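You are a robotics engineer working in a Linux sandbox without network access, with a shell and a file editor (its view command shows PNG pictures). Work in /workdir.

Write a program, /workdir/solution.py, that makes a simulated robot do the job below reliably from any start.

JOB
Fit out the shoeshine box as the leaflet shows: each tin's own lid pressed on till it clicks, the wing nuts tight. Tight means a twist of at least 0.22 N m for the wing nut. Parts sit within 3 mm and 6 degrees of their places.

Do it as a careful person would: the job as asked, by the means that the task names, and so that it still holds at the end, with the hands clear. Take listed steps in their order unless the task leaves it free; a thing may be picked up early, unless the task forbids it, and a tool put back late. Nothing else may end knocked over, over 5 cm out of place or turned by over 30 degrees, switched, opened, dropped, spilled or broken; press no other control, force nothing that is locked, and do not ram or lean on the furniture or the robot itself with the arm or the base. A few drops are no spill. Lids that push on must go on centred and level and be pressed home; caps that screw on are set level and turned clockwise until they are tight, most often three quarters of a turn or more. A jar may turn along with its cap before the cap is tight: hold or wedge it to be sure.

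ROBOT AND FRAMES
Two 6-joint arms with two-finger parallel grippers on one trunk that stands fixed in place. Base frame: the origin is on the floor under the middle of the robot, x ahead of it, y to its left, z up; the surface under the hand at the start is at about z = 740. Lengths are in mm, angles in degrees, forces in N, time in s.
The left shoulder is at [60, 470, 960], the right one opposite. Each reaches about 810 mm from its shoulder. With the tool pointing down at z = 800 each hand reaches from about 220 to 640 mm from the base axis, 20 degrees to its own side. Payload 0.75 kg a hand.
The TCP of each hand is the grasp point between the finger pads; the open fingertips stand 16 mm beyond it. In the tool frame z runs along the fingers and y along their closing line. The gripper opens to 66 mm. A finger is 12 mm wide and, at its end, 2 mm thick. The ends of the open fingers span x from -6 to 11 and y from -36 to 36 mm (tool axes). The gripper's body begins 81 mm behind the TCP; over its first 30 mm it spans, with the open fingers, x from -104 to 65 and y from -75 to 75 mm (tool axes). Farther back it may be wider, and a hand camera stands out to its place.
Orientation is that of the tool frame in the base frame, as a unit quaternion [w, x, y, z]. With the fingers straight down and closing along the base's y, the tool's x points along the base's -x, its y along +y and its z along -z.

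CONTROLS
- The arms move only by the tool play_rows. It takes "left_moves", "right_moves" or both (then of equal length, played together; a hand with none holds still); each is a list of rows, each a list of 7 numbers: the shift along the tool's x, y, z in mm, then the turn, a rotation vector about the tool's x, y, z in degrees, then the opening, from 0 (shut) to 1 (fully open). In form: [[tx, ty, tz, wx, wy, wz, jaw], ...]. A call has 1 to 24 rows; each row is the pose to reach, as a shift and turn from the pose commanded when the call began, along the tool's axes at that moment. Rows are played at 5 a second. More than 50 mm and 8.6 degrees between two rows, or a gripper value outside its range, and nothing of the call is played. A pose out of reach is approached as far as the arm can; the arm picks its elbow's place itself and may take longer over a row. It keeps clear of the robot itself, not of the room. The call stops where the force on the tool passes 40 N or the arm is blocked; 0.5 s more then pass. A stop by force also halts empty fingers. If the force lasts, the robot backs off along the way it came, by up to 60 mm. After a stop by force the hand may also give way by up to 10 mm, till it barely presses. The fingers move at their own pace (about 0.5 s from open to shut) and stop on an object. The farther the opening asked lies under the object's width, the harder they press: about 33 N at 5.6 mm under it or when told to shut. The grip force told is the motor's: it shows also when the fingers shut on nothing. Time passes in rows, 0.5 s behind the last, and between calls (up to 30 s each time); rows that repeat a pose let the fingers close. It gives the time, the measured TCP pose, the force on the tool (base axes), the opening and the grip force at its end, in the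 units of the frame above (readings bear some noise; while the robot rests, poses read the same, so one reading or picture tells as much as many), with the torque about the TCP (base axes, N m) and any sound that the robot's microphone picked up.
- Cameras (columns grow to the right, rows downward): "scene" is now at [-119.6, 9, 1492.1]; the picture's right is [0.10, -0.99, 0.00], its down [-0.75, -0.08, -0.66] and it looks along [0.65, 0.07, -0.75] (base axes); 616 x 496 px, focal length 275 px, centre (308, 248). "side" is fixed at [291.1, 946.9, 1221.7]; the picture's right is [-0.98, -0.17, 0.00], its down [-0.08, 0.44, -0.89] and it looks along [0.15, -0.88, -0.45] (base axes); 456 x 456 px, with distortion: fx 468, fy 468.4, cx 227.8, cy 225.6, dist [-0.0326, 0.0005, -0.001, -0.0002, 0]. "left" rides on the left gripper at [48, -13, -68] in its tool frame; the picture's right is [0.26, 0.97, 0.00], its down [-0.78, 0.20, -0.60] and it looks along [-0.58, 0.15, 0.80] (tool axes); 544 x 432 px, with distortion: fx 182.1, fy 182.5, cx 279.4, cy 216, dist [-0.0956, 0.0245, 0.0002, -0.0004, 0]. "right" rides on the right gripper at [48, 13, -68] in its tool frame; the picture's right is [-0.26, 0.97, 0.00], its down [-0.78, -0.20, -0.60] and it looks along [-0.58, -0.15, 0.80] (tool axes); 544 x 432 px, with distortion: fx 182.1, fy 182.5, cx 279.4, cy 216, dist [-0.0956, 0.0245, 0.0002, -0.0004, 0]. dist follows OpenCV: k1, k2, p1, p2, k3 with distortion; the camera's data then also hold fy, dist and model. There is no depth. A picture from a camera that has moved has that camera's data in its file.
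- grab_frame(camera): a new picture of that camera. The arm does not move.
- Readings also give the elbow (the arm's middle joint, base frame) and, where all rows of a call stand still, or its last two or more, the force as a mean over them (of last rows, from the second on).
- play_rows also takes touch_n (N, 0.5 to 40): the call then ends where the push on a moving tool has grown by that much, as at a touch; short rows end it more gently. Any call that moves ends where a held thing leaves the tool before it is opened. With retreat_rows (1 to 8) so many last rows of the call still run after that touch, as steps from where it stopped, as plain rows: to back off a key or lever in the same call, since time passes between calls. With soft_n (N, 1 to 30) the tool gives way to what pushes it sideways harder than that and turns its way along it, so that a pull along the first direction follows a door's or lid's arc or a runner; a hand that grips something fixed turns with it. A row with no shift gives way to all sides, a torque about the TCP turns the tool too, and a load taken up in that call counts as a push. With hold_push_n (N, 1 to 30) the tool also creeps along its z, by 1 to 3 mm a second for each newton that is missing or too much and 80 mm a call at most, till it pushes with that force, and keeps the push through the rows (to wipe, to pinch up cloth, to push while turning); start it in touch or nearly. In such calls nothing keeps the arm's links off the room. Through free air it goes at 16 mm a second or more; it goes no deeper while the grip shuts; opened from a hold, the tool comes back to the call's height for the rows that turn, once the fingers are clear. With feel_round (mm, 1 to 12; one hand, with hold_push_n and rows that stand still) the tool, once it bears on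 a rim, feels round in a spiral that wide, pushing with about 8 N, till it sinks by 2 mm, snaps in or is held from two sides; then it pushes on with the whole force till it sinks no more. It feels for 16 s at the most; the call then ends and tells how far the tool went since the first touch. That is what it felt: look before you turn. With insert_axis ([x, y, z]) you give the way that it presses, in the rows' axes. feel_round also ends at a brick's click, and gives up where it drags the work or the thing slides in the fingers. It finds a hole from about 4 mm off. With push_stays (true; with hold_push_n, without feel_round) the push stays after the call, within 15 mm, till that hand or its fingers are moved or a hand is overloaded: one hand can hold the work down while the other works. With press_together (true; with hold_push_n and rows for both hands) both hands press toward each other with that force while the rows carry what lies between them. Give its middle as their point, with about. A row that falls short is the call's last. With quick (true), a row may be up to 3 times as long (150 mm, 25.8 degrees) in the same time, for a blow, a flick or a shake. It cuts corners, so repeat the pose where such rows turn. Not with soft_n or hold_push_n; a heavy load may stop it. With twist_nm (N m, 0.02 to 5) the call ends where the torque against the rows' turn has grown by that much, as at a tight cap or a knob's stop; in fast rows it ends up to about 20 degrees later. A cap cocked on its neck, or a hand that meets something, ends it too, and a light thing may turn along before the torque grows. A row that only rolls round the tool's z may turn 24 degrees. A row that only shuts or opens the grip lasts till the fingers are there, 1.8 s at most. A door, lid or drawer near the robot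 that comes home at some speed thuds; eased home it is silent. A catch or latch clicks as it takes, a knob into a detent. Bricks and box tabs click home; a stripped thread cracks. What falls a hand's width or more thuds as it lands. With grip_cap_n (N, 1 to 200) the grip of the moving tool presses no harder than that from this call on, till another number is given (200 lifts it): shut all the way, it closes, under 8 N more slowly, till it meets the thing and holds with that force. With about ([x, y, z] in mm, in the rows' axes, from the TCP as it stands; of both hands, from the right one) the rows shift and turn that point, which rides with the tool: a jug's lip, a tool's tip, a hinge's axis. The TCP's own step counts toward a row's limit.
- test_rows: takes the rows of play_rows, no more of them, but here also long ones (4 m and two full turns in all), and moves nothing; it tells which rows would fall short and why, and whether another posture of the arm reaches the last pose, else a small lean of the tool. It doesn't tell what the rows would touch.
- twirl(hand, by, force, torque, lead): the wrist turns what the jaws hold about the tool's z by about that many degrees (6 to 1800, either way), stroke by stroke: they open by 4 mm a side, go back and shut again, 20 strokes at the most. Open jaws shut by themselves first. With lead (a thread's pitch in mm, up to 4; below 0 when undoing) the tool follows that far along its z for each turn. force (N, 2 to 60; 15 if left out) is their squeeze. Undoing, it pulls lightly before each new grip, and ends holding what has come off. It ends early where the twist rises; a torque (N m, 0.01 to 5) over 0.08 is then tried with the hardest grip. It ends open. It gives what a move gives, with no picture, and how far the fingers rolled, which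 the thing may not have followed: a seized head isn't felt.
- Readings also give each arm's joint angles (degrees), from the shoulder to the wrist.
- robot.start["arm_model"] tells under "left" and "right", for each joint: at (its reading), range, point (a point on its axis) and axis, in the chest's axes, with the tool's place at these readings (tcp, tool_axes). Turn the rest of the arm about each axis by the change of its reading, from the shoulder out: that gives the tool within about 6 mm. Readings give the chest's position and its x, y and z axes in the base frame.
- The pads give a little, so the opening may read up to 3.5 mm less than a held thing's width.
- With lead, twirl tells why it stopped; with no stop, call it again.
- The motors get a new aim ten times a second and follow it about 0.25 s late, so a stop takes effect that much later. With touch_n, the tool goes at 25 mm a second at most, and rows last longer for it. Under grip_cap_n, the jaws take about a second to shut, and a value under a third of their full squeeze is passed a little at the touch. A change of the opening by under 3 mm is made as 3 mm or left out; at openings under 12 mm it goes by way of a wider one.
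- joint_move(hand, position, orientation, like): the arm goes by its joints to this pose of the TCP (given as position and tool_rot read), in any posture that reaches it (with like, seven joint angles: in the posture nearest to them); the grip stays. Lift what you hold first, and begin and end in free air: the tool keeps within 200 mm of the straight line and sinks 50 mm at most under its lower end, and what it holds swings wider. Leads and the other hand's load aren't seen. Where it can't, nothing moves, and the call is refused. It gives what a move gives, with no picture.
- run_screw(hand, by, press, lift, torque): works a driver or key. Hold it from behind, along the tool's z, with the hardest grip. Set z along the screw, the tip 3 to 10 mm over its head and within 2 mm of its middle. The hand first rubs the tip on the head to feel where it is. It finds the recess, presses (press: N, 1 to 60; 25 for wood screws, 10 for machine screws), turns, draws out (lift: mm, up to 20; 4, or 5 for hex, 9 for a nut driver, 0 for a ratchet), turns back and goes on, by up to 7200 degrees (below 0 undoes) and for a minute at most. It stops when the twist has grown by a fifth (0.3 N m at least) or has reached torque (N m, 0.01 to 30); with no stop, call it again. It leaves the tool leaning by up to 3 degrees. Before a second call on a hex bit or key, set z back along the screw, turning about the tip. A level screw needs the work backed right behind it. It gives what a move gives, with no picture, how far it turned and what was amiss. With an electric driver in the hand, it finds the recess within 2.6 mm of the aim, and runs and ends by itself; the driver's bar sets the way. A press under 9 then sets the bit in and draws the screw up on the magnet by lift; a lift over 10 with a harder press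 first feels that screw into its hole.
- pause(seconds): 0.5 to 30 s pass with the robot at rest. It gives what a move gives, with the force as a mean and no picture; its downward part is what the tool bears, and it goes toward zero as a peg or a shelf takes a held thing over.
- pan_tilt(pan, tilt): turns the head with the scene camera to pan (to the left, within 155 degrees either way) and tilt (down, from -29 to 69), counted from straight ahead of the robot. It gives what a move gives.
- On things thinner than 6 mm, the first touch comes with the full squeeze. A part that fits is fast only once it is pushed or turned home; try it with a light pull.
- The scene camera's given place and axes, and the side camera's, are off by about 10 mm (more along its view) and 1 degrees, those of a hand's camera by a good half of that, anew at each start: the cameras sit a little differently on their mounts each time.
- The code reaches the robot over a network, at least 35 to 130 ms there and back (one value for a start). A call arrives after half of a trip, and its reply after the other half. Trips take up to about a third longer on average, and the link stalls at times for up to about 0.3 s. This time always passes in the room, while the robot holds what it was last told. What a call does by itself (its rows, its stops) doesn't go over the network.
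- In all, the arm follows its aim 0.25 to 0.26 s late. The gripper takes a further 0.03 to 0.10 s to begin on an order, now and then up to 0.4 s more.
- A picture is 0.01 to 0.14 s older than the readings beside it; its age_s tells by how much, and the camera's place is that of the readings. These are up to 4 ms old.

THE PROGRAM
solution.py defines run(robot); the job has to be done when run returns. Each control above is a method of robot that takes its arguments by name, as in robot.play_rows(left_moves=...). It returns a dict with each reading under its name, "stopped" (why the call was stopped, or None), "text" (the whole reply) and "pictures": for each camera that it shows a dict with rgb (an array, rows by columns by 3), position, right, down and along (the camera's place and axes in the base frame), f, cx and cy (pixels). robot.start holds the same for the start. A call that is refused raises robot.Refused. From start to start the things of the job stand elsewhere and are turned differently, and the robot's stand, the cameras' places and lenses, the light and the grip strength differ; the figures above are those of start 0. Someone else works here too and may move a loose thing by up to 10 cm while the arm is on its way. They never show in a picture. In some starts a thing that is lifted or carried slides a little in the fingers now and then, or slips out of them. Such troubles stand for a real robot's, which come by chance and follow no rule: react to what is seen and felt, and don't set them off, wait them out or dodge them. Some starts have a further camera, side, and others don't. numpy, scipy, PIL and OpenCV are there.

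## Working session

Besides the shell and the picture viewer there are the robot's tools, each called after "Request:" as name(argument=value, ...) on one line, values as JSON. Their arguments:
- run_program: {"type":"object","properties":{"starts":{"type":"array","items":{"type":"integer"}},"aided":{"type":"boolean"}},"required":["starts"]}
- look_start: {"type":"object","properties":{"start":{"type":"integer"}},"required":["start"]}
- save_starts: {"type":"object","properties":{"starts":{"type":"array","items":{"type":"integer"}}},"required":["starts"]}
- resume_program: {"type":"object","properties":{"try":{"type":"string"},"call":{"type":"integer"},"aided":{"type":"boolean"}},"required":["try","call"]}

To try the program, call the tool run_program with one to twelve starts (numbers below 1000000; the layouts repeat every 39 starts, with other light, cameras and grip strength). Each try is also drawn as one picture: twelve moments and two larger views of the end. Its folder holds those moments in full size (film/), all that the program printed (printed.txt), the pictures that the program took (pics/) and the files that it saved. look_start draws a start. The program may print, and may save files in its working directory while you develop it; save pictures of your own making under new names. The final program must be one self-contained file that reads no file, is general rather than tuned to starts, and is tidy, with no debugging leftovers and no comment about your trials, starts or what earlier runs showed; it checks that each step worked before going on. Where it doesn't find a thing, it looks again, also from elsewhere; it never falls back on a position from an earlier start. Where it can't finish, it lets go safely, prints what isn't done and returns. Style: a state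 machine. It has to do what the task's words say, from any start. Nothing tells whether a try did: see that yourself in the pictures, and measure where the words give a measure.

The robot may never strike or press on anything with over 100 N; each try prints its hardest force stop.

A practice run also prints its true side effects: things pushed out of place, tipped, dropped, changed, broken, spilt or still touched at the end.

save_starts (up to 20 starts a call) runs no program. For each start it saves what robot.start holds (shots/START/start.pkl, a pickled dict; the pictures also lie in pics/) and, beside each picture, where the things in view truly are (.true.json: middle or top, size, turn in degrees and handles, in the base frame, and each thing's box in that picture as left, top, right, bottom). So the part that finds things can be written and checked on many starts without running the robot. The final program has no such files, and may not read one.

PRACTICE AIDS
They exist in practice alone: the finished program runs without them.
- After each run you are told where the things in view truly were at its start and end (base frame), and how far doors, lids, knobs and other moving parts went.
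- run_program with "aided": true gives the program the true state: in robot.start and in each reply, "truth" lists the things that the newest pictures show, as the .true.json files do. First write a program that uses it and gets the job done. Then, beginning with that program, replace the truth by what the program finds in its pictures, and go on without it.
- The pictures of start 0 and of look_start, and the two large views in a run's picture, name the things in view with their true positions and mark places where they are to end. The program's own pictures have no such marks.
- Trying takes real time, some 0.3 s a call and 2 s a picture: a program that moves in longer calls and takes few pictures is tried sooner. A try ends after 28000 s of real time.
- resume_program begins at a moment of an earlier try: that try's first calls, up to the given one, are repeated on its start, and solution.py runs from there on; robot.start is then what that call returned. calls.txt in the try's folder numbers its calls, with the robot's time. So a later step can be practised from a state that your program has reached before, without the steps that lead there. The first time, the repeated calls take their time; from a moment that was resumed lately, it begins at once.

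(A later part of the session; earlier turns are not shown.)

```bash
cd /workdir && cat src/b_vision.py src/c_filter.py exp/dbg.py exp/full.py
```

```text
# ---------------------------------------------------------------- pictures and edge models


class View:
    """One picture with its lens and the camera's place as it was read."""

    def __init__(self, picture):
        self.rgb = np.asarray(picture["rgb"], np.float32)
        self.height, self.width = self.rgb.shape[:2]
        self.focal = vec(picture["f"], picture.get("fy", picture["f"]))
        self.centre = vec(picture["cx"], picture["cy"]) + PIXEL_ORIGIN
        self.dist = np.asarray(picture.get("dist", np.zeros(5)), float)
        axes = np.column_stack([picture["right"], picture["down"], picture["along"]])
        self.read = pose(picture["position"], Rotation.from_matrix(axes).as_matrix())
        self.tone = cv2.GaussianBlur(self.rgb / 255, (0, 0), 0.6)

    def project(self, points):
        """Pixels of points given in the camera's frame."""
        points = np.asarray(points, float)
        depth = np.maximum(points[..., 2], 1e-3)
        x, y = np.clip(points[..., 0] / depth, -4, 4), np.clip(points[..., 1] / depth, -4, 4)
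        k1, k2, p1, p2, k3 = self.dist
        r2 = x * x + y * y
        radial = 1 + r2 * (k1 + r2 * (k2 + r2 * k3))
        u = x * radial + 2 * p1 * x * y + p2 * (r2 + 2 * x * x)
        v = y * radial + p1 * (r2 + 2 * y * y) + 2 * p2 * x * y
        return np.stack([u, v], -1) * self.focal + self.centre

    def rays(self, pixels):
        """Directions, in the camera's frame, that pixels look along."""
        pixels = np.asarray(pixels, float)
        xy = (pixels - self.centre) / self.focal
        for _ in range(25):
            ray = np.concatenate([xy, np.ones_like(xy[..., :1])], -1)
            xy = xy + 0.6 * (pixels - self.project(ray)) / self.focal
        return np.concatenate([xy, np.ones_like(xy[..., :1])], -1)

    def inside(self, pixels, margin=2.0):
        u, v = pixels[..., 0], pixels[..., 1]
        return (u > margin) & (v > margin) & (u < self.width - 1 - margin) & (v < self.height - 1 - margin)

    @staticmethod
    def sample(image, pixels):
        pixels = np.asarray(pixels, np.float32)
        grid = pixels.reshape(-1, pixels.shape[-2], 2)
        out = cv2.remap(image, grid[..., 0], grid[..., 1], cv2.INTER_LINEAR, borderMode=cv2.BORDER_REPLICATE)
        return out.reshape(pixels.shape[:-1] + image.shape[2:])


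PIXEL_ORIGIN = -0.5


def circle(radius, z, centre=(0, 0), count=16):
    a = np.arange(count) * 2 * math.pi / count
    return np.column_stack([centre[0] + radius * np.cos(a), centre[1] + radius * np.sin(a), np.full(count, z)])


def corners(xs, ys, zs):
    return np.array([[x, y, z] for x in xs for y in ys for z in zs], float)


def hull_planes(points):
    planes = ConvexHull(points).equations
    return planes[np.unique(np.round(planes, 3) + 0.0, axis=0, return_index=True)[1]]


def hull_probes(points, spacing):
    """Points along the edges of a convex solid."""
    hull = ConvexHull(points)
    edges = np.unique(np.sort(hull.simplices[:, [0, 1, 1, 2, 2, 0]].reshape(-1, 2), axis=1), axis=0)
    return np.vstack([np.linspace(points[a], points[b], 2 + int(norm(points[a] - points[b]) / spacing))
                      for a, b in edges])


class Shape:
    """A rigid thing: short pieces of its edges, and convex solids that hide what lies behind."""

    def __init__(self):
        self.rows, self.cones, self.solids, self.wells = [], [], [], []

    def line(self, a, b, weight=1.0, spacing=7.0):
        a, b = np.asarray(a, float), np.asarray(b, float)
        count = max(1, round(norm(b - a) / spacing))
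        for k in range(count):
            self.rows.append(np.r_[a + (b - a) * (k + 0.5) / count, (b - a) * 0.4 / count, weight])

    def outline(self, points, weight=1.0, spacing=7.0):
        for a, b in zip(points, np.roll(points, -1, axis=0)):
            self.line(a, b, weight, spacing)

    def ring(self, radius, z, centre=(0, 0), weight=1.0):
        count = int(np.clip(round(radius * 1.3), 12, 36))
        for p in circle(radius, z, centre, count):
            tangent = vec(centre[1] - p[1], p[0] - centre[0], 0) * 0.7 * math.pi / count
            self.rows.append(np.r_[p, tangent, weight])

    def well(self, radius, top, bottom, centre, weight=1.0):
        """A round hole: its rim, and the edge of its floor as far as the rim shows it."""
        self.ring(radius, top, centre, weight)
        first = len(self.rows)
        self.ring(radius, bottom, centre, weight)
        self.wells.append((first, len(self.rows), vec(*centre), radius, top))

    def solid(self, points):
        self.solids.append(np.asarray(points, float))

    def cone(self, r0, z0, r1, z1, centre=(0, 0), weight=1.0):
        self.solid(np.vstack([circle(r0, z0, centre), circle(r1, z1, centre)]))
        if weight:
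            self.cones.append((vec(*centre), r0, z0, r1, z1, weight))

    def block(self, xs, ys, zs, top=1.0, sides=1.0, foot=1.0, spacing=7.0):
        self.solid(corners(xs, ys, zs))
        rim = [(xs[0], ys[0]), (xs[1], ys[0]), (xs[1], ys[1]), (xs[0], ys[1])]
        for z, weight in ((zs[1], top), (zs[0], foot)):
            if weight:
                self.outline([(x, y, z) for x, y in rim], weight, spacing)
        for x, y in rim if sides else []:
            self.line((x, y, zs[0]), (x, y, zs[1]), sides, spacing)

    def done(self, spacing=8.0):
        self.rows = np.array(self.rows).reshape(-1, 7)
        planes = [hull_planes(s) for s in self.solids]
        self.starts = np.cumsum([0] + [len(p) for p in planes[:-1]])
        self.planes = np.vstack(planes)
        self.points = np.vstack(self.solids)
        self.probes = np.vstack([hull_probes(s, spacing) for s in self.solids])
        self.probes = self.probes[np.unique(np.rint(self.probes * 2.5 / spacing), axis=0, return_index=True)[1]]
        self.low, self.high = self.points.min(0), self.points.max(0)
        self.middle, self.radius = (self.low + self.high) / 2, norm(self.high - self.low) / 2
        return self

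    def distance(self, points, enough):
        """The least distance of points (in the shape's frame) from its solids, up to enough."""
        points = points[((points > self.low - enough) & (points < self.high + enough)).all(1)]
        if not len(points):
            return enough
        over = np.maximum.reduceat(points @ self.planes[:, :3].T + self.planes[:, 3], self.starts, 1)
        return min(enough, float(over.min()))

    def hides(self, eye, points, grow=-0.25):
        """Which points lie behind or in this shape, seen from eye (both in its frame)."""
        near = (self.planes[:, :3] @ eye + self.planes[:, 3] - grow).astype(np.float32)
        far = (points @ self.planes[:, :3].T + self.planes[:, 3] - grow).astype(np.float32)
        cross = near / np.where(np.abs(near - far) < 1e-6, 1e-6, near - far)
        enter = np.where(near > 0, np.where(far > 0, 2, cross), 0)
        leave = np.where((near <= 0) & (far > 0), cross, 1)
        return (np.maximum.reduceat(enter, self.starts, 1) < np.minimum.reduceat(leave, self.starts, 1)).any(1)

    def depths(self, eye, rays, grow):
        """How far each ray from eye runs till it meets this shape, in its own lengths."""
        slope = (rays @ self.planes[:, :3].T).astype(np.float32)
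        cross = (grow - self.planes[:, :3] @ eye - self.planes[:, 3]).astype(np.float32) / (slope + 1e-9)
        enter = np.maximum.reduceat(np.where(slope < 0, cross, 0), self.starts, 1)
        leave = np.minimum.reduceat(np.where(slope < 0, np.inf, cross), self.starts, 1)
        return np.where(enter < leave, enter, np.inf).min(1)

    def pieces(self, eye):
        """Edge pieces (middle, half length, weight) seen from eye, and whether the shape itself shows them."""
        rows = [self.rows]
        for centre, r0, z0, r1, z1, weight in self.cones:
            off = eye[:2] - centre
            at_eye = r0 + (r1 - r0) * (eye[2] - z0) / (z1 - z0)
            spread = math.acos(np.clip(at_eye / max(norm(off), 1e-6), -1, 1))
            count = max(1, round(abs(z1 - z0) / 5))
            share = (np.arange(count)[:, None] + 0.5) / count
            for side in (-1, 1):
                a = math.atan2(off[1], off[0]) + side * spread
                low, high = (np.r_[centre + r * vec(math.cos(a), math.sin(a)), z] for r, z in ((r0, z0), (r1, z1)))
                shown = weight * (abs(at_eye) < 0.9 * norm(off))
                rest = np.tile(np.r_[(high - low) * 0.4 / count, shown], (count, 1))
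                rows.append(np.hstack([low + (high - low) * share, rest]))
        rows = np.vstack(rows)
        shown = (rows[:, 6] > 0) & ~self.hides(eye, rows[:, :3])
        for first, last, centre, radius, top in self.wells:
            p = rows[first:last, :3]
            through = p + (eye - p) * ((top - p[:, 2:]) / (eye[2] - p[:, 2:]))
            shown[first:last] &= np.linalg.norm(through[:, :2] - centre, axis=1) < radius - 1.0
        return rows, shown


def gap_between(a, A, b, B, enough):
    """The clearance between shape a at pose A and shape b at pose B, up to enough."""
    if norm(at(A, a.middle) - at(B, b.middle)) > a.radius + b.radius + enough:
        return enough
    T = inv(B) @ A
    return min(b.distance(at(T, a.probes), enough), a.distance(at(inv(T), b.probes), enough))


def seen_pieces(view, shape, T, screens=()):
    """The pieces of a shape at pose T (camera's frame) that no screen (shape, pose, margin) hides."""
    rows, shown = shape.pieces(inv(T)[:3, 3])
    points = at(T, rows[:, :3])
    shown &= (points[:, 2] > 12) & view.inside(view.project(points), 3)
    for screen, place, margin in screens:
        index = np.flatnonzero(shown)
        if len(index):
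            back = inv(place)
            shown[index] = ~screen.hides(back[:3, 3], at(back, points[index]), margin)
    return rows[shown], np.flatnonzero(shown)


class Edges:
    """The picture's edges found across the pieces of a shape, and how the pieces move with its pose."""

    def __init__(self, view, rows, T, reach):
        middle, half = at(T, rows[:, :3]), rows[:, 3:6] @ T[:3, :3].T
        self.pixels = view.project(middle)
        along = (view.project(middle + half) - view.project(middle - half)) / 2
        length = np.maximum(np.linalg.norm(along, axis=1), 1e-6)
        self.normals = along[:, ::-1] * vec(1, -1) / length[:, None]
        self.weights = rows[:, 6] * np.minimum(length / 2.0, 1.0)
        self.slopes = np.column_stack([((view.project(middle + 0.01 * axis) - self.pixels) * self.normals).sum(1) / 0.01
                                       for axis in T[:3, :3].T])
        self.jacobian = np.hstack([self.slopes, np.cross(rows[:, :3], self.slopes) * math.pi / 180])
        offsets = np.arange(-reach - 1.5, reach + 1.6, 0.5)
        spots = self.pixels[:, None] + along[:, None] * np.linspace(-1, 1, 4)[:, None]
        profile = view.sample(view.tone, spots[:, :, None] + self.normals[:, None, None] * offsets[:, None]).mean(1)
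        strength = np.linalg.norm(profile[:, 2:] - profile[:, :-2], axis=2)
        before, here, after = strength[:, :-2], strength[:, 1:-1], strength[:, 2:]
        peak = np.where((here > before) & (here >= after), here, 0)
        best = np.argsort(-peak, axis=1)[:, :int(np.clip(reach, 3, 9))]
        fine = 0.25 * (after - before) / np.maximum(2 * here - before - after, 1e-6)
        self.offsets = np.take_along_axis(offsets[2:-2] + fine, best, 1)
        self.contrast = np.take_along_axis(peak / (profile[:, 2:-2].mean(2) + 0.1), best, 1)
        self.strength = self.contrast ** 2 / (self.contrast ** 2 + FAINT_EDGE ** 2)

    def support(self, moves, blur):
        """How well the pieces lie on edges after each of these small motions."""
        grid = np.arange(-60, 60.01, 0.5)
        table = (self.strength[:, :, None] * np.exp(-0.5 * ((grid - self.offsets[:, :, None]) / blur) ** 2)).max(1)
        index = np.clip(np.rint(moves @ self.jacobian.T * 2).astype(np.int32) + 120, 0, 240)
        return table.astype(np.float32)[np.arange(len(table)), index] @ self.weights

    def nearest(self, move, blur):
        """For each piece the offset of the edge it belongs to, and the trust in that."""
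        like = self.strength * np.exp(-0.5 * ((self.offsets - (self.jacobian @ move)[:, None]) / blur) ** 2)
        total = like.sum(1) + 1e-9
        return (like * self.offsets).sum(1) / total, np.minimum(like.max(1) * 1.0, 1.0)


FAINT_EDGE = 0.035
EDGE_NOISE = 0.7
RANDOM = np.random.default_rng(0)


class Fit:
    """A shape's pose in a camera's frame, what the picture tells about it, and the share of edges found."""

    def __init__(self, T, information, gradient, score, amount):
        self.T, self.information, self.gradient, self.score, self.amount = T, information, gradient, score, amount


def search_moves(edges, spread, start, reach):
    """Draw motions from the prior and narrow down on the few that lay the pieces on edges best."""
    root = np.linalg.cholesky(spread)
    values, axes = np.linalg.eigh((edges.jacobian @ root).T @ (edges.jacobian @ root) / len(edges.weights))
    visible = np.sqrt(np.maximum(values, 1e-9))
    draws = RANDOM.normal(size=(4000, 6)) * np.minimum(1.2, visible)
    blur = max(1.0, reach / 6)
    while True:
        merit = edges.support(start + draws @ (root @ axes).T, blur) / edges.weights.sum()
        merit = merit - 0.004 * (draws ** 2).sum(1)
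        kept = draws[np.argsort(-merit)[:60]]
        if blur <= 0.9:
            break
        jitter = np.minimum(0.5 * blur / visible, 0.4 * np.minimum(1, visible))
        draws = np.vstack([kept, np.repeat(kept, 25, 0) + RANDOM.normal(size=(1500, 6)) * jitter])
        blur *= 0.7
    return start + root @ axes @ kept[0]


def settle_shape(view, shape, T, T0, prior, screens):
    """Draw a shape from T onto the nearest edges."""
    for blurs in ((2.0, 1.5, 1.2), (1.2, 1.0, 0.8), (0.8, 0.7, 0.7)):
        rows = seen_pieces(view, shape, T, screens)[0]
        if len(rows) < 6:
            return None
        edges, move, off = Edges(view, rows, T, 5), np.zeros(6), unstep(inv(T0) @ T)
        for blur in blurs:
            offset, trust = edges.nearest(move, blur)
            weighted = edges.jacobian * (trust * edges.weights / EDGE_NOISE ** 2)[:, None]
            information, gradient = weighted.T @ edges.jacobian, weighted.T @ offset
            move = np.linalg.solve(information + prior, gradient - prior @ off)
        T = T @ step(move)
    amount = float(edges.weights.sum()) + 1e-6
    return Fit(T, information, gradient - information @ move, float(trust @ edges.weights) / amount, amount)


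def fit_shape(view, shape, T0, spread, screens=(), good=0.7):
    """Lay a shape on the picture's edges, from the pose T0 with the covariance spread (shape's frame)."""
    T, prior, best = T0, np.linalg.inv(spread), None
    for _ in range(3):
        rows = seen_pieces(view, shape, T, screens)[0]
        if len(rows) < 6:
            break
        rows = rows[np.sort(RANDOM.permutation(len(rows))[:300])]
        slopes = Edges(view, rows, T, 1).jacobian
        typical = np.percentile(np.sqrt(((slopes @ spread) * slopes).sum(1)), 80)
        if typical > 1.0:
            reach = min(45, math.ceil(3 * typical) + 2)
            T = T @ step(search_moves(Edges(view, rows, T, reach), spread, -unstep(inv(T0) @ T), reach))
        fit = settle_shape(view, shape, T, T0, prior, screens)
        if fit and (best is None or fit.score > best.score):
            best = fit
        if not fit or best.score > good or typical < 4.0:
            break
        T = fit.T
    return best


# ---------------------------------------------------------------- estimation


def adjoint(T):
    """Carries a small motion from the frame T to the frame that T is given in."""
    A = np.zeros((6, 6))
    A[:3, :3] = A[3:, 3:] = T[:3, :3]
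    A[:3, 3:] = skew(T[:3, 3]) @ T[:3, :3] * math.pi / 180
    return A


def variances(*deviations):
    return np.diag(np.square(np.hstack(deviations).astype(float)))


class Frame:
    """A pose with its slope: how it moves, in its own axes, with the filter's state."""

    def __init__(self, T, slope):
        self.T, self.slope = T, slope

    def then(self, local, part=None):
        slope = adjoint(inv(local)) @ self.slope
        if part is not None:
            slope[:, part] += np.eye(6)
        return Frame(self.T @ local, slope)

    def seen_from(self, other):
        T = inv(other.T) @ self.T
        return Frame(T, self.slope - adjoint(inv(T)) @ other.slope)


class Filter:
    """One Kalman filter for the errors of the arms and cameras and for the poses of all things."""

    SIZE = 210

    def __init__(self):
        self.cov = np.zeros((self.SIZE, self.SIZE))
        self.owners, self.used = [], 0

    def enrol(self, owner, *deviations):
        spread = variances(*deviations)
        part = slice(self.used, self.used + len(spread))
        self.used = part.stop
        self.owners.append((owner, part))
        self.cov[part, part] = spread
        return part

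    def origin(self):
        return Frame(np.eye(4), np.zeros((6, self.SIZE)))

    def spread(self, frame):
        return frame.slope @ self.cov @ frame.slope.T + 1e-6 * np.eye(6)

    def loosen(self, part, *deviations):
        self.cov[part, part] += variances(*deviations)

    def fade(self, part, share):
        """Keep only this share of what is known about some states."""
        self.cov[part, :] *= share
        self.cov[:, part] *= share

    def observe(self, predict, fit, floor):
        """Take in a fit of the pose that predict() gives; floor is the least uncertainty of any fit."""
        soften = np.linalg.inv(np.eye(6) + fit.information @ floor)
        information, moved = soften @ fit.information, np.zeros(self.SIZE)
        for _ in range(3):
            frame = predict()
            pull = soften @ fit.gradient + information @ (unstep(inv(frame.T) @ fit.T) + frame.slope @ moved)
            cross = self.cov @ frame.slope.T
            gain = cross @ np.linalg.inv(np.eye(6) + information @ frame.slope @ cross)
            change = gain @ pull - moved
            for owner, part in self.owners:
                owner.correct(change[part])
            moved += change
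            if np.abs(change).max() < 0.3:
                break
        self.cov -= gain @ information @ cross.T
        self.cov = (self.cov + self.cov.T) / 2
def fs(f): return '-' if f is None else '%.2f/%.0f%s'%(f.score,f.amount,'W' if f.doubt[0]>1 else '')
def f1(v): return '('+' '.join('%.1f'%x for x in v)+')'
JOB=[None]
def true_of(job,thing):
    """truth of the thing: relative to box when in it"""
    R=job.cell.robot; c=at(thing.T,thing.shape.middle)
    ts=[t for t in R.last_truth if kind_of(t['name'])==thing.kind and (thing.colour is None or thing.colour in t['name'])]
    if not ts: return ''
    t=min(ts,key=lambda t:norm(vec(*t['centre'])-c)); b=[t for t in R.last_truth if 'box' in t['name']]
    if b and thing.parent is not None: return 'true in box %s tilt %s'%(f1(at(inv(tpose(b[0])),vec(*t['centre'][:2],t['foot_top_z'][0]))),t['tilt'])
    return 'true %s yaw %s tilt %s'%(t['centre'],t['yaw'],t['tilt'])
_advance=Job.advance
def _adv(self):
    JOB[0]=self; s=self.state; t=time.process_time()
    if s.name in('PLAN','INSERT','CHECK','MOVE_BOX','RECOVER'): keep(self)
    n=BASE[0]+len(LOG)-1; r=_advance(self); x=''
    if s.name=='PLAN' and r.name=='APPROACH':
        p=self.leg; x='%s at %s -> %s %s cost %.1f lean %.0f drop %s'%(self.thing.name,f1(self.thing.T[:3,3]),'box' if p.goal.parent else f1(p.goal.T[:3,3]),p.arm.hand,p.cost,180-tilt_of(p.grasp.tool),p.place.drop)
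    if r.name=='MOVE_BOX': x='%s %.0f -> %s %.0f pull %d'%(f1(self.box.T[:2,3]),yaw_of(self.box.T),f1(self.haul.goal[:2,3]),yaw_of(self.haul.goal),len(self.haul.pull))
    if s.name=='MOVE_BOX' and self.box.known: x='%s %.1f %s'%(f1(self.box.T[:2,3]),yaw_of(self.box.T),true_of(self,self.box))
    if s.name in('SURVEY','LOOK_OVER','SEARCH'): x='missing %s'%[t.name for t in self.things if not t.known]*any(not t.known for t in self.things)
    if s.name in('INSERT','SET_DOWN','PRESS','SCREW') and self.thing.known: x='%s %s'%(f1(self.misfit(self.task)) if self.task.thing else f1(self.thing.T[:3,3]),true_of(self,self.thing))
    print('== [%d-%d] t%.0f cpu%.0f %s -> %s %s'%(n,BASE[0]+len(LOG)-1,self.cell.robot.clock,time.process_time()-t,s.name,r.name,x))
    return r
Job.advance=_adv
_m2=Cell.measure
FITS=[]
def _m3(self,view,thing,*a,**k):
    f=_m2(self,view,thing,*a,**k); FITS.append((thing,f)); return f
Cell.measure=_m3
_look=Cell.look
def _lk(self,arm,*things):
    del FITS[:]; before=things[-1].local; r=_look(self,arm,*things); th=things[-1]; j=JOB[0]; x=''
    if j and th.parent and j.leg and th is j.thing and j.leg.goal.parent:
        o=inv(j.leg.goal.T)@th.T
        if norm(o[:2,3])<20: x='seat %s tilt %.1f'%(f1(o[:3,3]),tilt_of(o))
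    say('  look',' '.join(t.kind+' '+fs(f) for t,f in FITS),'d',f1(unstep(inv(before)@th.local)),x,'w%.1f'%arm.width if arm else '')
    return r
Cell.look=_lk
_ver=Hands.verify
def _vf(self,arm,th):
    del FITS[:]; b=th.local; r=_ver(self,arm,th); say('  verify',th.kind,fs(FITS[-1][1]),'d',f1(unstep(inv(b)@th.local))); return r
Hands.verify=_vf
_find_all=Finder.find_all
def _fa(self,things,views,near=None):
    miss=[t for t in things if not t.known]; _find_all(self,things,views,near)
    if miss and JOB[0] and JOB[0].state.name!='SURVEY': say('  refind',[(t.name,t.known and f1(t.T[:2,3])) for t in miss])
Finder.find_all=_fa
_tighten=Hands.tighten
def _tg(self,arm,idle):
    t0,q0=arm.twist,arm.q[5]; r=_tighten(self,arm,idle); say('  tighten idle %.2f from %.2f to %.2f in %.0f deg'%(idle,t0,arm.twist,arm.q[5]-q0),r); return r
Hands.tighten=_tg
def main(robot): Job(robot).run()
```

```bash
cd /workdir && cat src/f_plan.py src/h_layout.py
```

```text
# ---------------------------------------------------------------- choosing grasps and ways

PINCH = vec(2.4, 0, 14)
SHUT = 0.0
HAND_MARGIN, ARM_MARGIN, TRAVEL_MARGIN = 2.0, 15.0, 14.0


def leaning(heading, lean):
    """The tool pointing down, then swung by lean about its closing line toward the heading."""
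    return rz(heading) @ ry(-lean) @ DOWN


class Grasp:
    """A pose of the tool in a thing's frame, with the thing's width there and the openings to come and go."""

    def __init__(self, tool, width, play, cost=0.0):
        self.tool, self.width, self.cost = tool, width, cost
        self.wide, self.loose = min(FULL_OPENING, width + play), min(FULL_OPENING, width + 3)


def lifted(tool, height):
    """The tool drawn back upward, square to its closing line."""
    return shifted(tool, height * unit(EZ - tool[:3, 1] * tool[2, 1]))


def pinches(point, width, play, cost=0.0, most=45, rise=0.0, cant=0.0):
    """Grasps at a point of an upright thing, with the tool swung about its closing line by up to most."""
    return [Grasp(pose(point + EZ * rise * abs(lean), rx(cant) @ leaning(0, lean)) @ pose(-PINCH), width, play,
                  cost + (min(abs(lean), 50) / 22) ** 2) for lean in range(-most, most + 1, 5)]


GRASPS = {
    "long": [grasp for x in (0, -25, 25) for grasp in pinches((x, 0, 23), 4, 14, cost=abs(x) / 15)],
    "short": [grasp for x in (-20, 20) for grasp in pinches((x, 0, 23), 4, 14)],
    "tin": pinches((0, 0, 18), 54.4, 12),
    "lid": pinches((0, 0, 4.2), 57.6, 12, rise=0.04),
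    "bottle": pinches((0, 0, 70), 28, 20, most=60),
    "dauber": pinches((0, 0, 64), 21, 24, most=60),
    "bar": pinches((0, 0, 6.5), 54, 12),
    "nut": pinches((0, 0, 4), 16.5, 14, rise=0.055),
    "pad": [grasp for x in (0, -25, 25, -45, 45)
            for z, cant, cost in ((17, 0, 0), (19.5, 0, 1), (17, -7, 3), (17, 7, 3), (14, -14, 6), (14, 14, 6))
            for grasp in pinches((x, 0, z), 56, 10, cost + (x / 22) ** 2, cant=cant)],
}
TWINS = {kind: [flat(0, 0, 0, yaw) for yaw in range(0, 360, 5 if kind in ROUND_KINDS else 180)] for kind in GRASPS}
Stance = collections.namedtuple("Stance", "cost twin tool drop", defaults=[0])
Plan = collections.namedtuple("Plan", "cost arm grasp pick place goal")


class Goal:
    """Where a thing is to go: a pose on the table or in another thing, and the heights it may be let go from."""

    def __init__(self, parent, local, drops=(0,), grasps=None):
        self.parent, self.local, self.drops, self.grasps = parent, local, drops, grasps

    @property
    def T(self):
        return self.parent.T @ self.local if self.parent else self.local


def strain(q):
    """How awkward a posture is: near the end of the reach, of a joint's range, or with a straight wrist."""
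    short = vec(58 - q[2], 35 - q[4], q[4] - 105, abs(q[5]) - 135, abs(q[3]) - 70) / vec(9, 10, 6, 14, 20)
    return float((np.maximum(short, 0) ** 2).sum())


class Planner:
    """Finds grasps and ways on which an arm and its load touch nothing."""

    def __init__(self, cell):
        self.cell = cell

    def obstacles(self, arm, but=()):
        found = [(t.shape, t.T, 0.0) for t in self.cell.things if t.known and t.parent is not arm and t not in but]
        for other in self.cell.arms.values():
            if other is not arm:
                found += [(shape, T, 8.0) for shape, T in other.bodies()]
        return found + [(TRUNK_SHAPE, np.eye(4), 10.0)]

    @staticmethod
    def clearance(arm, q, opening, obstacles, enough, load=None):
        """The least gap, up to enough, between the arm at the readings q and the table or an obstacle."""
        bodies = [body + (margin,) for body, margin in zip(arm.bodies(q, opening), (0, HAND_MARGIN, ARM_MARGIN))]
        if load:
            bodies.append((load.shape, bodies[0][1] @ load.local, 0))
        for shape, T, margin in bodies:
            enough = min(enough, (shape.points @ T[2, :3]).min() + T[2, 3] - TABLE_Z - margin + 2 * (margin == 0))
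            for other, place, more in obstacles:
                if enough < 0:
                    return enough
                enough = gap_between(shape, T, other, place, enough + margin + more) - margin - more
        return enough

    @staticmethod
    def stances(arm, grasp, place, twins):
        """The twins of a thing at place with which the arm reaches a grasp and above it, the easiest first."""
        found = []
        for twin in twins:
            tool = place @ twin @ grasp.tool
            q = arm.joints(tool) if tool[2, 2] < -0.4 else None
            above = None if q is None else arm.joints(raised(tool, 60 if tool[2, 3] < TABLE_Z + 140 else 30))
            if above is not None and abs(above - q).max() < 60:
                found.append(Stance(max(strain(q), strain(above)), twin, tool))
        return sorted(found, key=lambda stance: stance.cost)

    def best_stance(self, arm, stances, opening, obstacles, bound, wanted, drops=(0,)):
        """Of some stances the cheapest under bound, counting gaps under wanted and the height to let go from."""
        best = None
        for stance in stances:
            for drop in drops:
                cost, q = stance.cost + 0.6 * (drop - drops[0]), arm.joints(raised(stance.tool, drop))
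                if cost >= bound or q is None:
                    break
                gap = self.clearance(arm, q, opening, obstacles, wanted)
                cost += 8 * (1 - gap / wanted) ** 2
                if gap > 0.3 and cost < bound:
                    bound, best = cost, Stance(cost, stance.twin, stance.tool, drop)
                if gap < -0.6 * (drops[-1] - drop) - 3:
                    break
        return best

    def placing(self, arm, thing, grasp, goal, bound=25.0):
        """The best stance to let a thing go at a goal."""
        stances = self.stances(arm, grasp, goal.T, TWINS["tin" if thing.kind == "nut" else thing.kind]) if bound > 0 else []
        return self.best_stance(arm, stances, grasp.loose, self.obstacles(arm, [thing]), bound, 3.0, goal.drops)

    def choose(self, arm, thing, goal=None, bound=25.0):
        """The best way to take a thing and bring it to a goal, or None."""
        obstacles, best = self.obstacles(arm, [thing]), None
        for grasp in sorted(goal and goal.grasps or GRASPS[thing.kind], key=lambda g: g.cost):
            picks = self.stances(arm, grasp, thing.T, TWINS[thing.kind]) if grasp.cost < bound else []
            if not picks:
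                continue
            cost, place = grasp.cost, None
            if goal is not None:
                place = self.placing(arm, thing, grasp, goal, bound - cost - picks[0].cost)
                if place is None:
                    continue
                cost += place.cost
            pick = self.best_stance(arm, picks, grasp.wide, obstacles, bound - cost, 4.0)
            if pick is not None:
                bound = cost + pick.cost
                best = Plan(bound, arm, grasp, pick, place, goal)
        return best

    def poke(self, arm, thing, point):
        """The best stance for the shut fingertips on a point of a thing, or None."""
        obstacles, best, bound = self.obstacles(arm, [thing]), None, 25.0
        for lean in sorted(range(-35, 36, 5), key=abs):
            tip = vec(2.4 - 5 * np.sign(lean), 0, 16)
            grasp = Grasp(pose(point, leaning(0, lean)) @ pose(-tip), SHUT, 0, (lean / 15) ** 2)
            stances = [stance._replace(cost=stance.cost + grasp.cost)
                       for stance in self.stances(arm, grasp, thing.T, TWINS["tin"][::2])]
            best = self.best_stance(arm, stances, SHUT, obstacles, bound, 5.0) or best
            bound = best.cost if best else bound
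        return best

    def sweep(self, arm, start, end):
        """Joint readings from start to end, so close that each step fits in a row."""
        poses = [arm.tool_at(start + (end - start) * share) for share in np.linspace(0, 1, 9)]
        steps = [unstep(inv(a) @ b) for a, b in zip(poses, poses[1:])]
        count = math.ceil(8 * max(max(norm(d[:3]) / 32, norm(d[3:]) / 5.8) for d in steps) + 1e-6)
        return [start + (end - start) * (k + 1) / count for k in range(count)]

    def way(self, arm, T, opening, room=TRAVEL_MARGIN):
        """A free path to the tool pose T: up as far as needed, across, and down. None if there is none."""
        obstacles, load, ends = self.obstacles(arm), arm.held, (arm.T, T)
        gaps = [self.clearance(arm, q, opening, obstacles, room, load) for q in (arm.q, arm.joints(T))]

        def free(q):
            here = arm.tool_at(q)
            margin = min(room, *(gap - 2 + room / 120 * norm(unstep(inv(end) @ here) * vec(1, 1, 1, 2, 2, 2))
                                 for gap, end in zip(gaps, ends)))
            return self.clearance(arm, q, opening, obstacles, margin + 1, load) > margin

        def leg(end, height, freedom):
            rise = max(0.0, height - end[2, 3])
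            inward = unit((SHOULDER[arm.hand] - end[:3, 3]) * vec(1, 1, 0))
            bend = raised(end, min(rise, RANDOM.uniform(10, 70) if freedom else 999))
            aside = freedom * (inward * RANDOM.uniform(0, 120) + vec(*RANDOM.normal(0, 25, 2), 0))
            swing = freedom * (np.cross(EZ, inward) * RANDOM.uniform(0, 20) + EZ * RANDOM.normal(0, 15))
            top = pose(end[:3, 3] + EZ * rise + aside, turn(swing) @ end[:3, :3])
            parts = [arm.line(bend, 24, end) if rise else [], arm.line(top, 24, bend) if freedom else []]
            if None not in parts and all(free(q) for q in (parts[0] + parts[1])[::-1]):
                return [arm.joints(end)] + parts[0] + parts[1]
            return None

        for freedom, tries in ((0, 1), (0.5, 4), (1, 8)):
            for height in np.repeat(np.arange(min(end[2, 3] for end in ends), TABLE_Z + 360, 25), tries):
                up = leg(ends[0], height, freedom * RANDOM.integers(2))
                down = up and leg(ends[1], height, freedom * RANDOM.integers(2))
                across = down and self.sweep(arm, arm.q if len(up) == 1 else up[-1], down[-1])
                if across and all(free(across[k]) for k in RANDOM.permutation(len(across))):
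                    return up[1:] + across + down[-2::-1]
        return self.way(arm, T, opening, room / 2) if room > 5 else None

    def travel(self, arm, T, opening=None):
        opening = arm.opening if opening is None else opening
        path = None if arm.joints(T) is None else self.way(arm, T, max(opening, arm.width))
        if path is None:
            raise Trouble(f"the {arm.hand} arm has no free way")
        reply = arm.follow(path, opening)
        if reply["stopped"]:
            raise Trouble(f"the {arm.hand} arm was stopped on its way")


# ---------------------------------------------------------------- where the box and the parts are to go

FIXED_KINDS = ("table", "leaflet", "rack", "rest")
BOX_HALF = vec(153, 86)
STUD_HOLD, STUD_GRASP = vec(2.4, 0, 11), Grasp(None, 5.8, 0)
NUT_REACH, HAUL_REACH, RELAY_COST = 562.0, 735.0, 5.0
Landing = collections.namedtuple("Landing", "cost T blockers")
Haul = collections.namedtuple("Haul", "near far pull goal")


def reach(arm, point):
    return norm((point - SHOULDER[arm.hand])[:2])


def footprint(thing):
    """Points on a thing's edges, as far as they are low enough to be in the box's way."""
    points = at(thing.T, thing.shape.probes)
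    return points[points[:, 2] < TABLE_Z + STUD_Z]


def box_gap(T, points, end_margin=0.0):
    """How far points are from the box standing at T, seen from above."""
    over = abs(at(inv(T), points)[:, :2]) - BOX_HALF - vec(end_margin, 0)
    return float(np.linalg.norm(np.maximum(over, 0), axis=1).min())


def between(A, B, pace):
    """Poses after A up to B, about pace mm or a quarter as many degrees apart."""
    way, twist = B[:3, 3] - A[:3, 3], rotvec(A[:3, :3].T @ B[:3, :3])
    count = math.ceil(max(norm(way), 4 * norm(twist)) / pace + 1e-6)
    return [pose(A[:3, 3] + way * k / count, A[:3, :3] @ turn(twist * k / count)) for k in range(1, count + 1)]


class Layout:
    """Decides where the box is to stand, how it gets there, and by which hands and stops a part goes."""

    def __init__(self, cell, planner):
        self.cell, self.planner, self.arms = cell, planner, list(cell.arms.values())
        self.box, self.bar = cell.first("box"), cell.first("bar")

    def standing(self):
        """What stands or lies on the table beside the box."""
        return [t for t in self.cell.things if t.known and not t.parent and t.kind not in ("table", "box")]

    def stud_ends(self, T):
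        """For each arm the x, in the frame of the box at T, of the stud on its side."""
        return {arm: -SIDE[arm.hand] * STUD_X * np.sign(T[1, 0]) for arm in self.arms}

    def landings(self):
        """Poses for the box in which both hands reach into it and work its nuts from above, the best first."""
        across = 90 if abs(wrap(yaw_of(self.box.T) - 90)) < 55 else -90
        places = [flat(x, y, TABLE_Z, across + swing) for x in range(420, 520, 10) for y in range(-60, 90, 10)
                  for swing in range(-20, 26, 5)]
        shorts = [t for t in self.standing() if t.kind == "short"]
        prints, found = {thing: footprint(thing) for thing in self.standing()}, []
        for T in [self.box.T] + places:
            reaches = [reach(arm, at(T, (x, 0, 0))) for arm, x in self.stud_ends(T).items()]
            if max(reaches) > NUT_REACH + 6 * (T is self.box.T):
                continue
            cost = sum((max(0.0, r - 510) / 30) ** 2 for r in reaches) + (wrap(yaw_of(T) - 90, 180) / 15) ** 2
            cost += ((T[1, 3] - 5) / 50) ** 2 + (max(0.0, T[0, 3] - 440) / (25 if across > 0 else 45)) ** 2
            if len(shorts) == 2:
                arm = min(self.arms, key=lambda arm: reach(arm, shorts[0].T[:3, 3]))
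                wrist = at(T, (-CROSS_X * np.sign(self.stud_ends(T)[arm]), 150 * np.sign(T[1, 0]), 0))
                cost += min(14.0, (max(0.0, reach(arm, wrist) - 545) / 16) ** 2)
            blockers = []
            for thing, points in prints.items():
                gap = box_gap(T, points, 8 * (thing.kind in ROUND_KINDS))
                if thing.kind in FIXED_KINDS or thing.kind in ("long", "short"):
                    cost += 99 * (gap < 10) + (thing.kind == "long") * (max(0.0, 90 - gap) / 14) ** 2
                elif thing is self.bar:
                    blockers += [thing] * (gap < 12 or box_gap(T, at(thing.T, corners((-25, 25), (-27, 27), [0]))) < 31)
                elif gap < 24:
                    blockers.append(thing)
            cost += 3.0 * (T is not self.box.T) + sum({"bar": 5.0, "pad": 8.0}.get(t.kind, 1.5) for t in blockers)
            if cost < 60:
                found.append(Landing(cost, T, blockers))
        return sorted(found, key=lambda landing: landing.cost)

    @staticmethod
    def stud_tool(arm, T, x, lean):
        """The tool's pose when it pinches the stud at x of the box at T, pointing away from its shoulder."""
        away = T[:3, :3].T @ (at(T, (x, 0, 0)) - SHOULDER[arm.hand])
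        return T @ pose((x, 0, 135), leaning(math.degrees(math.atan2(away[1], away[0])), lean)) @ pose(-STUD_HOLD)

    def stud_path(self, arm, x, poses, leans):
        """Readings that keep a hand on a stud through these poses of the box; None if it can't."""
        path = [arm.joints(self.stud_tool(arm, T, x, lean)) for T, lean in zip(poses, leans)]
        return None if any(q is None for q in path) else path

    def stud_leans(self, arm, x, poses, firsts=range(0, 65, 5)):
        """How a hand on a stud is to lean through these poses of the box, as steadily as it can."""
        best, least = None, math.inf
        for first, last in itertools.product(firsts, range(0, 65, 5)):
            cost, leans = ((first - last) / 8) ** 2 + (first / 30) ** 2, np.linspace(first, last, len(poses))
            above = [raised(poses[0], 40)] if len(firsts) > 1 else [poses[0]]
            path = cost < least and self.stud_path(arm, x, above + poses, np.r_[first, leans])
            if path and cost + max(map(strain, path)) < least:
                best, least = leans, cost + max(map(strain, path))
        if best is None:
            raise Trouble(f"the {arm.hand} hand can't follow the box")
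        return best

    def touched(self, poses, margin):
        """The things that the box would come too near in these poses."""
        return [t for t in self.standing() if any(gap_between(self.box.shape, T, t.shape, t.T, margin) < margin for T in poses)]

    def haul(self, goal):
        """The box's way to goal. If its far stud is out of reach, its near end is lifted and drawn in first."""
        start, ends = self.box.T, self.stud_ends(goal)
        near, far = sorted(self.arms, key=lambda arm: at(start, (ends[arm], 0, 0))[0])
        inward = start[:3, 0] * np.sign(ends[near])
        draw = next(d for d in range(0, 400, 10) if reach(far, at(start, (ends[far], 0, 0)) + inward * d) < HAUL_REACH
                    or at(start, (ends[near], 0, 0))[0] + inward[0] * d < 250)
        pull, heel = [start], pose((BOX_HALF[0] * np.sign(ends[far]), 0, 0))
        for tilt in (5, 8, 11, 14) if draw else ():
            tipped = start @ heel @ pose(R=ry(tilt * np.sign(ends[far]))) @ inv(heel)
            pull = [start] + between(start, tipped, 8) + between(tipped, shifted(tipped, inward * draw), 12)
            if not self.touched(pull[len(pull) // 3:], 7):
                break
        return Haul((near, ends[near]), (far, ends[far]), pull, goal)

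    def carry(self, start, goal):
        """The box's poses from start to goal, lifted no higher than it takes to clear what is in between."""
        for lift in (10, 32, 55, 85, 115):
            up = flat(*start[:2, 3], max(TABLE_Z + lift, start[2, 3]), yaw_of(start))
            across = between(up, raised(goal, lift), 12)
            if not self.touched(across, 9):
                break
        down = between(across[-1], raised(goal, 8), 10) + between(raised(goal, 8), goal, 3)
        return between(start, up, 6) + across + down

    def spots(self, thing, keep_out):
        """Free places (x, y, z, yaw) on the table with their costs, outside the box's poses keep_out."""
        length, width = thing.shape.high[:2]
        radius = width if thing.kind in ("bar", "pad") else length
        yaws = range(0, 180, 10) if radius < length else [0]
        spots = np.array(list(itertools.product(range(260, 720, 15), range(-570, 571, 15), [TABLE_Z], yaws)))
        along = np.linspace(radius - length, length - radius, 1 + int((length - radius) / 15))[:, None, None]
        points = spots[:, :3] + along * np.column_stack([np.cos(np.radians(spots[:, 3])), np.sin(np.radians(spots[:, 3])), 0 * spots[:, 3]])
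        gaps = np.where((abs(at(inv(self.cell.first("table").T), points)[..., :2]) < TABLE_HALF - radius - 8).all(2), 60.0, 0)
        for shape, T in [(t.shape, t.T) for t in self.standing() if t is not thing] + [(self.box.shape, T) for T in keep_out]:
            over = abs(at(inv(T), points) - shape.middle)[..., :2] - (shape.high - shape.middle)[:2]
            gaps = np.minimum(gaps, np.linalg.norm(np.maximum(over, 0), axis=2) - radius - 14 * (shape is self.box.shape))
        free = gaps.min(0) > 16
        return spots[free], ((60 - gaps.min(0)[free]) / 25) ** 2

    @staticmethod
    def few(spots, costs, count):
        """Goals at the cheapest few of some places, well apart."""
        chosen = []
        for spot in spots[np.argsort(costs)[:2000]]:
            if len(chosen) < count and all(norm(spot - other) > 40 for other in chosen):
                chosen.append(spot)
        return [Goal(None, flat(*spot)) for spot in chosen]

    @staticmethod
    def stretch(arm, spots, origin=None):
        """The cost of places far out in an arm's reach, or too near for a hand that leans to reach origin."""
        far = np.linalg.norm(spots[:, :2] - SHOULDER[arm.hand][:2], axis=1)
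        least = 300 if origin is None or reach(arm, origin) < 650 else reach(arm, origin) - 110
        return (np.maximum(far - 540, 0) / 50) ** 2 + (np.maximum(least - far, 0) / 30) ** 2

    def direct(self, thing, goal, bound=25.0):
        plans = [self.planner.choose(arm, thing, goal, bound) for arm in self.arms]
        return min(filter(None, plans), key=lambda plan: plan.cost, default=None)

    def aside(self, thing, keep_out):
        """A plan to set a thing down where it is out of the way, or None."""
        spots, costs = self.spots(thing, keep_out)
        costs = costs + np.linalg.norm(spots[:, :3] - thing.T[:3, 3], axis=1) / 120
        plans = []
        for arm in self.arms:
            if self.planner.choose(arm, thing):
                for goal in self.few(spots, costs + self.stretch(arm, spots, thing.T[:3, 3]), 6):
                    plans.append(self.planner.choose(arm, thing, goal))
                    if plans[-1] and plans[-1].cost < 4:
                        break
        return min(filter(None, plans), key=lambda plan: plan.cost, default=None)

    def put_away(self, arm, thing, grasp, origin):
        """A plan to get rid of the held thing: back where it came from, or onto a free spot. None if there is none."""
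        goals = [origin]
        if thing.kind not in ("long", "short"):
            spots, costs = self.spots(thing, [self.box.T] * self.box.known)
            costs += np.linalg.norm(spots[:, :2] - origin.T[:2, 3], axis=1) / 120
            goals = self.few(spots, costs + self.stretch(arm, spots), 12) + goals
        held = Grasp(inv(thing.local), grasp.width, 0)
        return next((Plan(place.cost, arm, grasp, None, place, goal) for goal in goals
                     if (place := self.planner.placing(arm, thing, held, goal))), None)

    def stops(self, thing, giver, taker):
        """Places where one hand may leave a thing for another, or for itself to take it anew."""
        if thing.kind == "short":
            taken = [t.T for t in self.cell.things if t.kind == "short" and t.parent is self.box]
            slots = [Goal(self.box, flat(x, 0, DECK_Z, 90)) for x in (-CROSS_X, CROSS_X)]
            return [slot for slot in slots if all(norm((slot.T - T)[:3, 3]) > 30 for T in taken)]
        if thing.kind in ("long", "bar"):
            return []
        spots, costs = self.spots(thing, [self.box.T])
        if self.bar.known and (thing.kind == "nut" or not self.bar.parent and thing.kind in ("tin", "lid", "bottle")):
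            on_bar = at(self.bar.T, [(x, 0, BAR_HEIGHT) for x in (-100, -70, -20, 0, 20, 70, 100)])
            spots, costs = np.vstack([spots, np.pad(on_bar, ((0, 0), (0, 1)))]), np.r_[costs, np.ones(len(on_bar))]
        return self.few(spots, costs + self.stretch(giver, spots, thing.T[:3, 3]) + self.stretch(taker, spots), 5)

    def route(self, thing, goal):
        """The plan for a thing's next leg: straight to its goal, or to a stop if that makes both ends much easier."""
        best = self.direct(thing, goal)
        least = best.cost if best else 40.0
        if least < RELAY_COST + (10 if thing.kind == "short" else 1):
            return best
        picks = {arm: self.planner.choose(arm, thing) for arm in self.arms}
        places = {arm: min((grasp.cost + stance.cost for grasp in goal.grasps or GRASPS[thing.kind]
                            if (stance := self.planner.placing(arm, thing, grasp, goal, least - RELAY_COST - grasp.cost))),
                           default=math.inf) for arm in self.arms}
        pairs = [(picks[giver].cost + places[taker] + RELAY_COST, giver, taker)
                 for giver in self.arms for taker in self.arms if picks[giver]]
        for floor, giver, taker in sorted(pairs, key=lambda pair: pair[0]):
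            for stop in self.stops(thing, giver, taker) if floor < least - 1 else ():
                first = floor < least - 2 and self.planner.choose(giver, thing, stop, least - RELAY_COST - places[taker])
                if first:
                    with thing.imagined(None, stop.T @ first.place.twin):
                        second = self.planner.choose(taker, thing, goal, least - RELAY_COST - first.cost)
                    if second:
                        best, least = first, first.cost + second.cost + RELAY_COST
        return best
```

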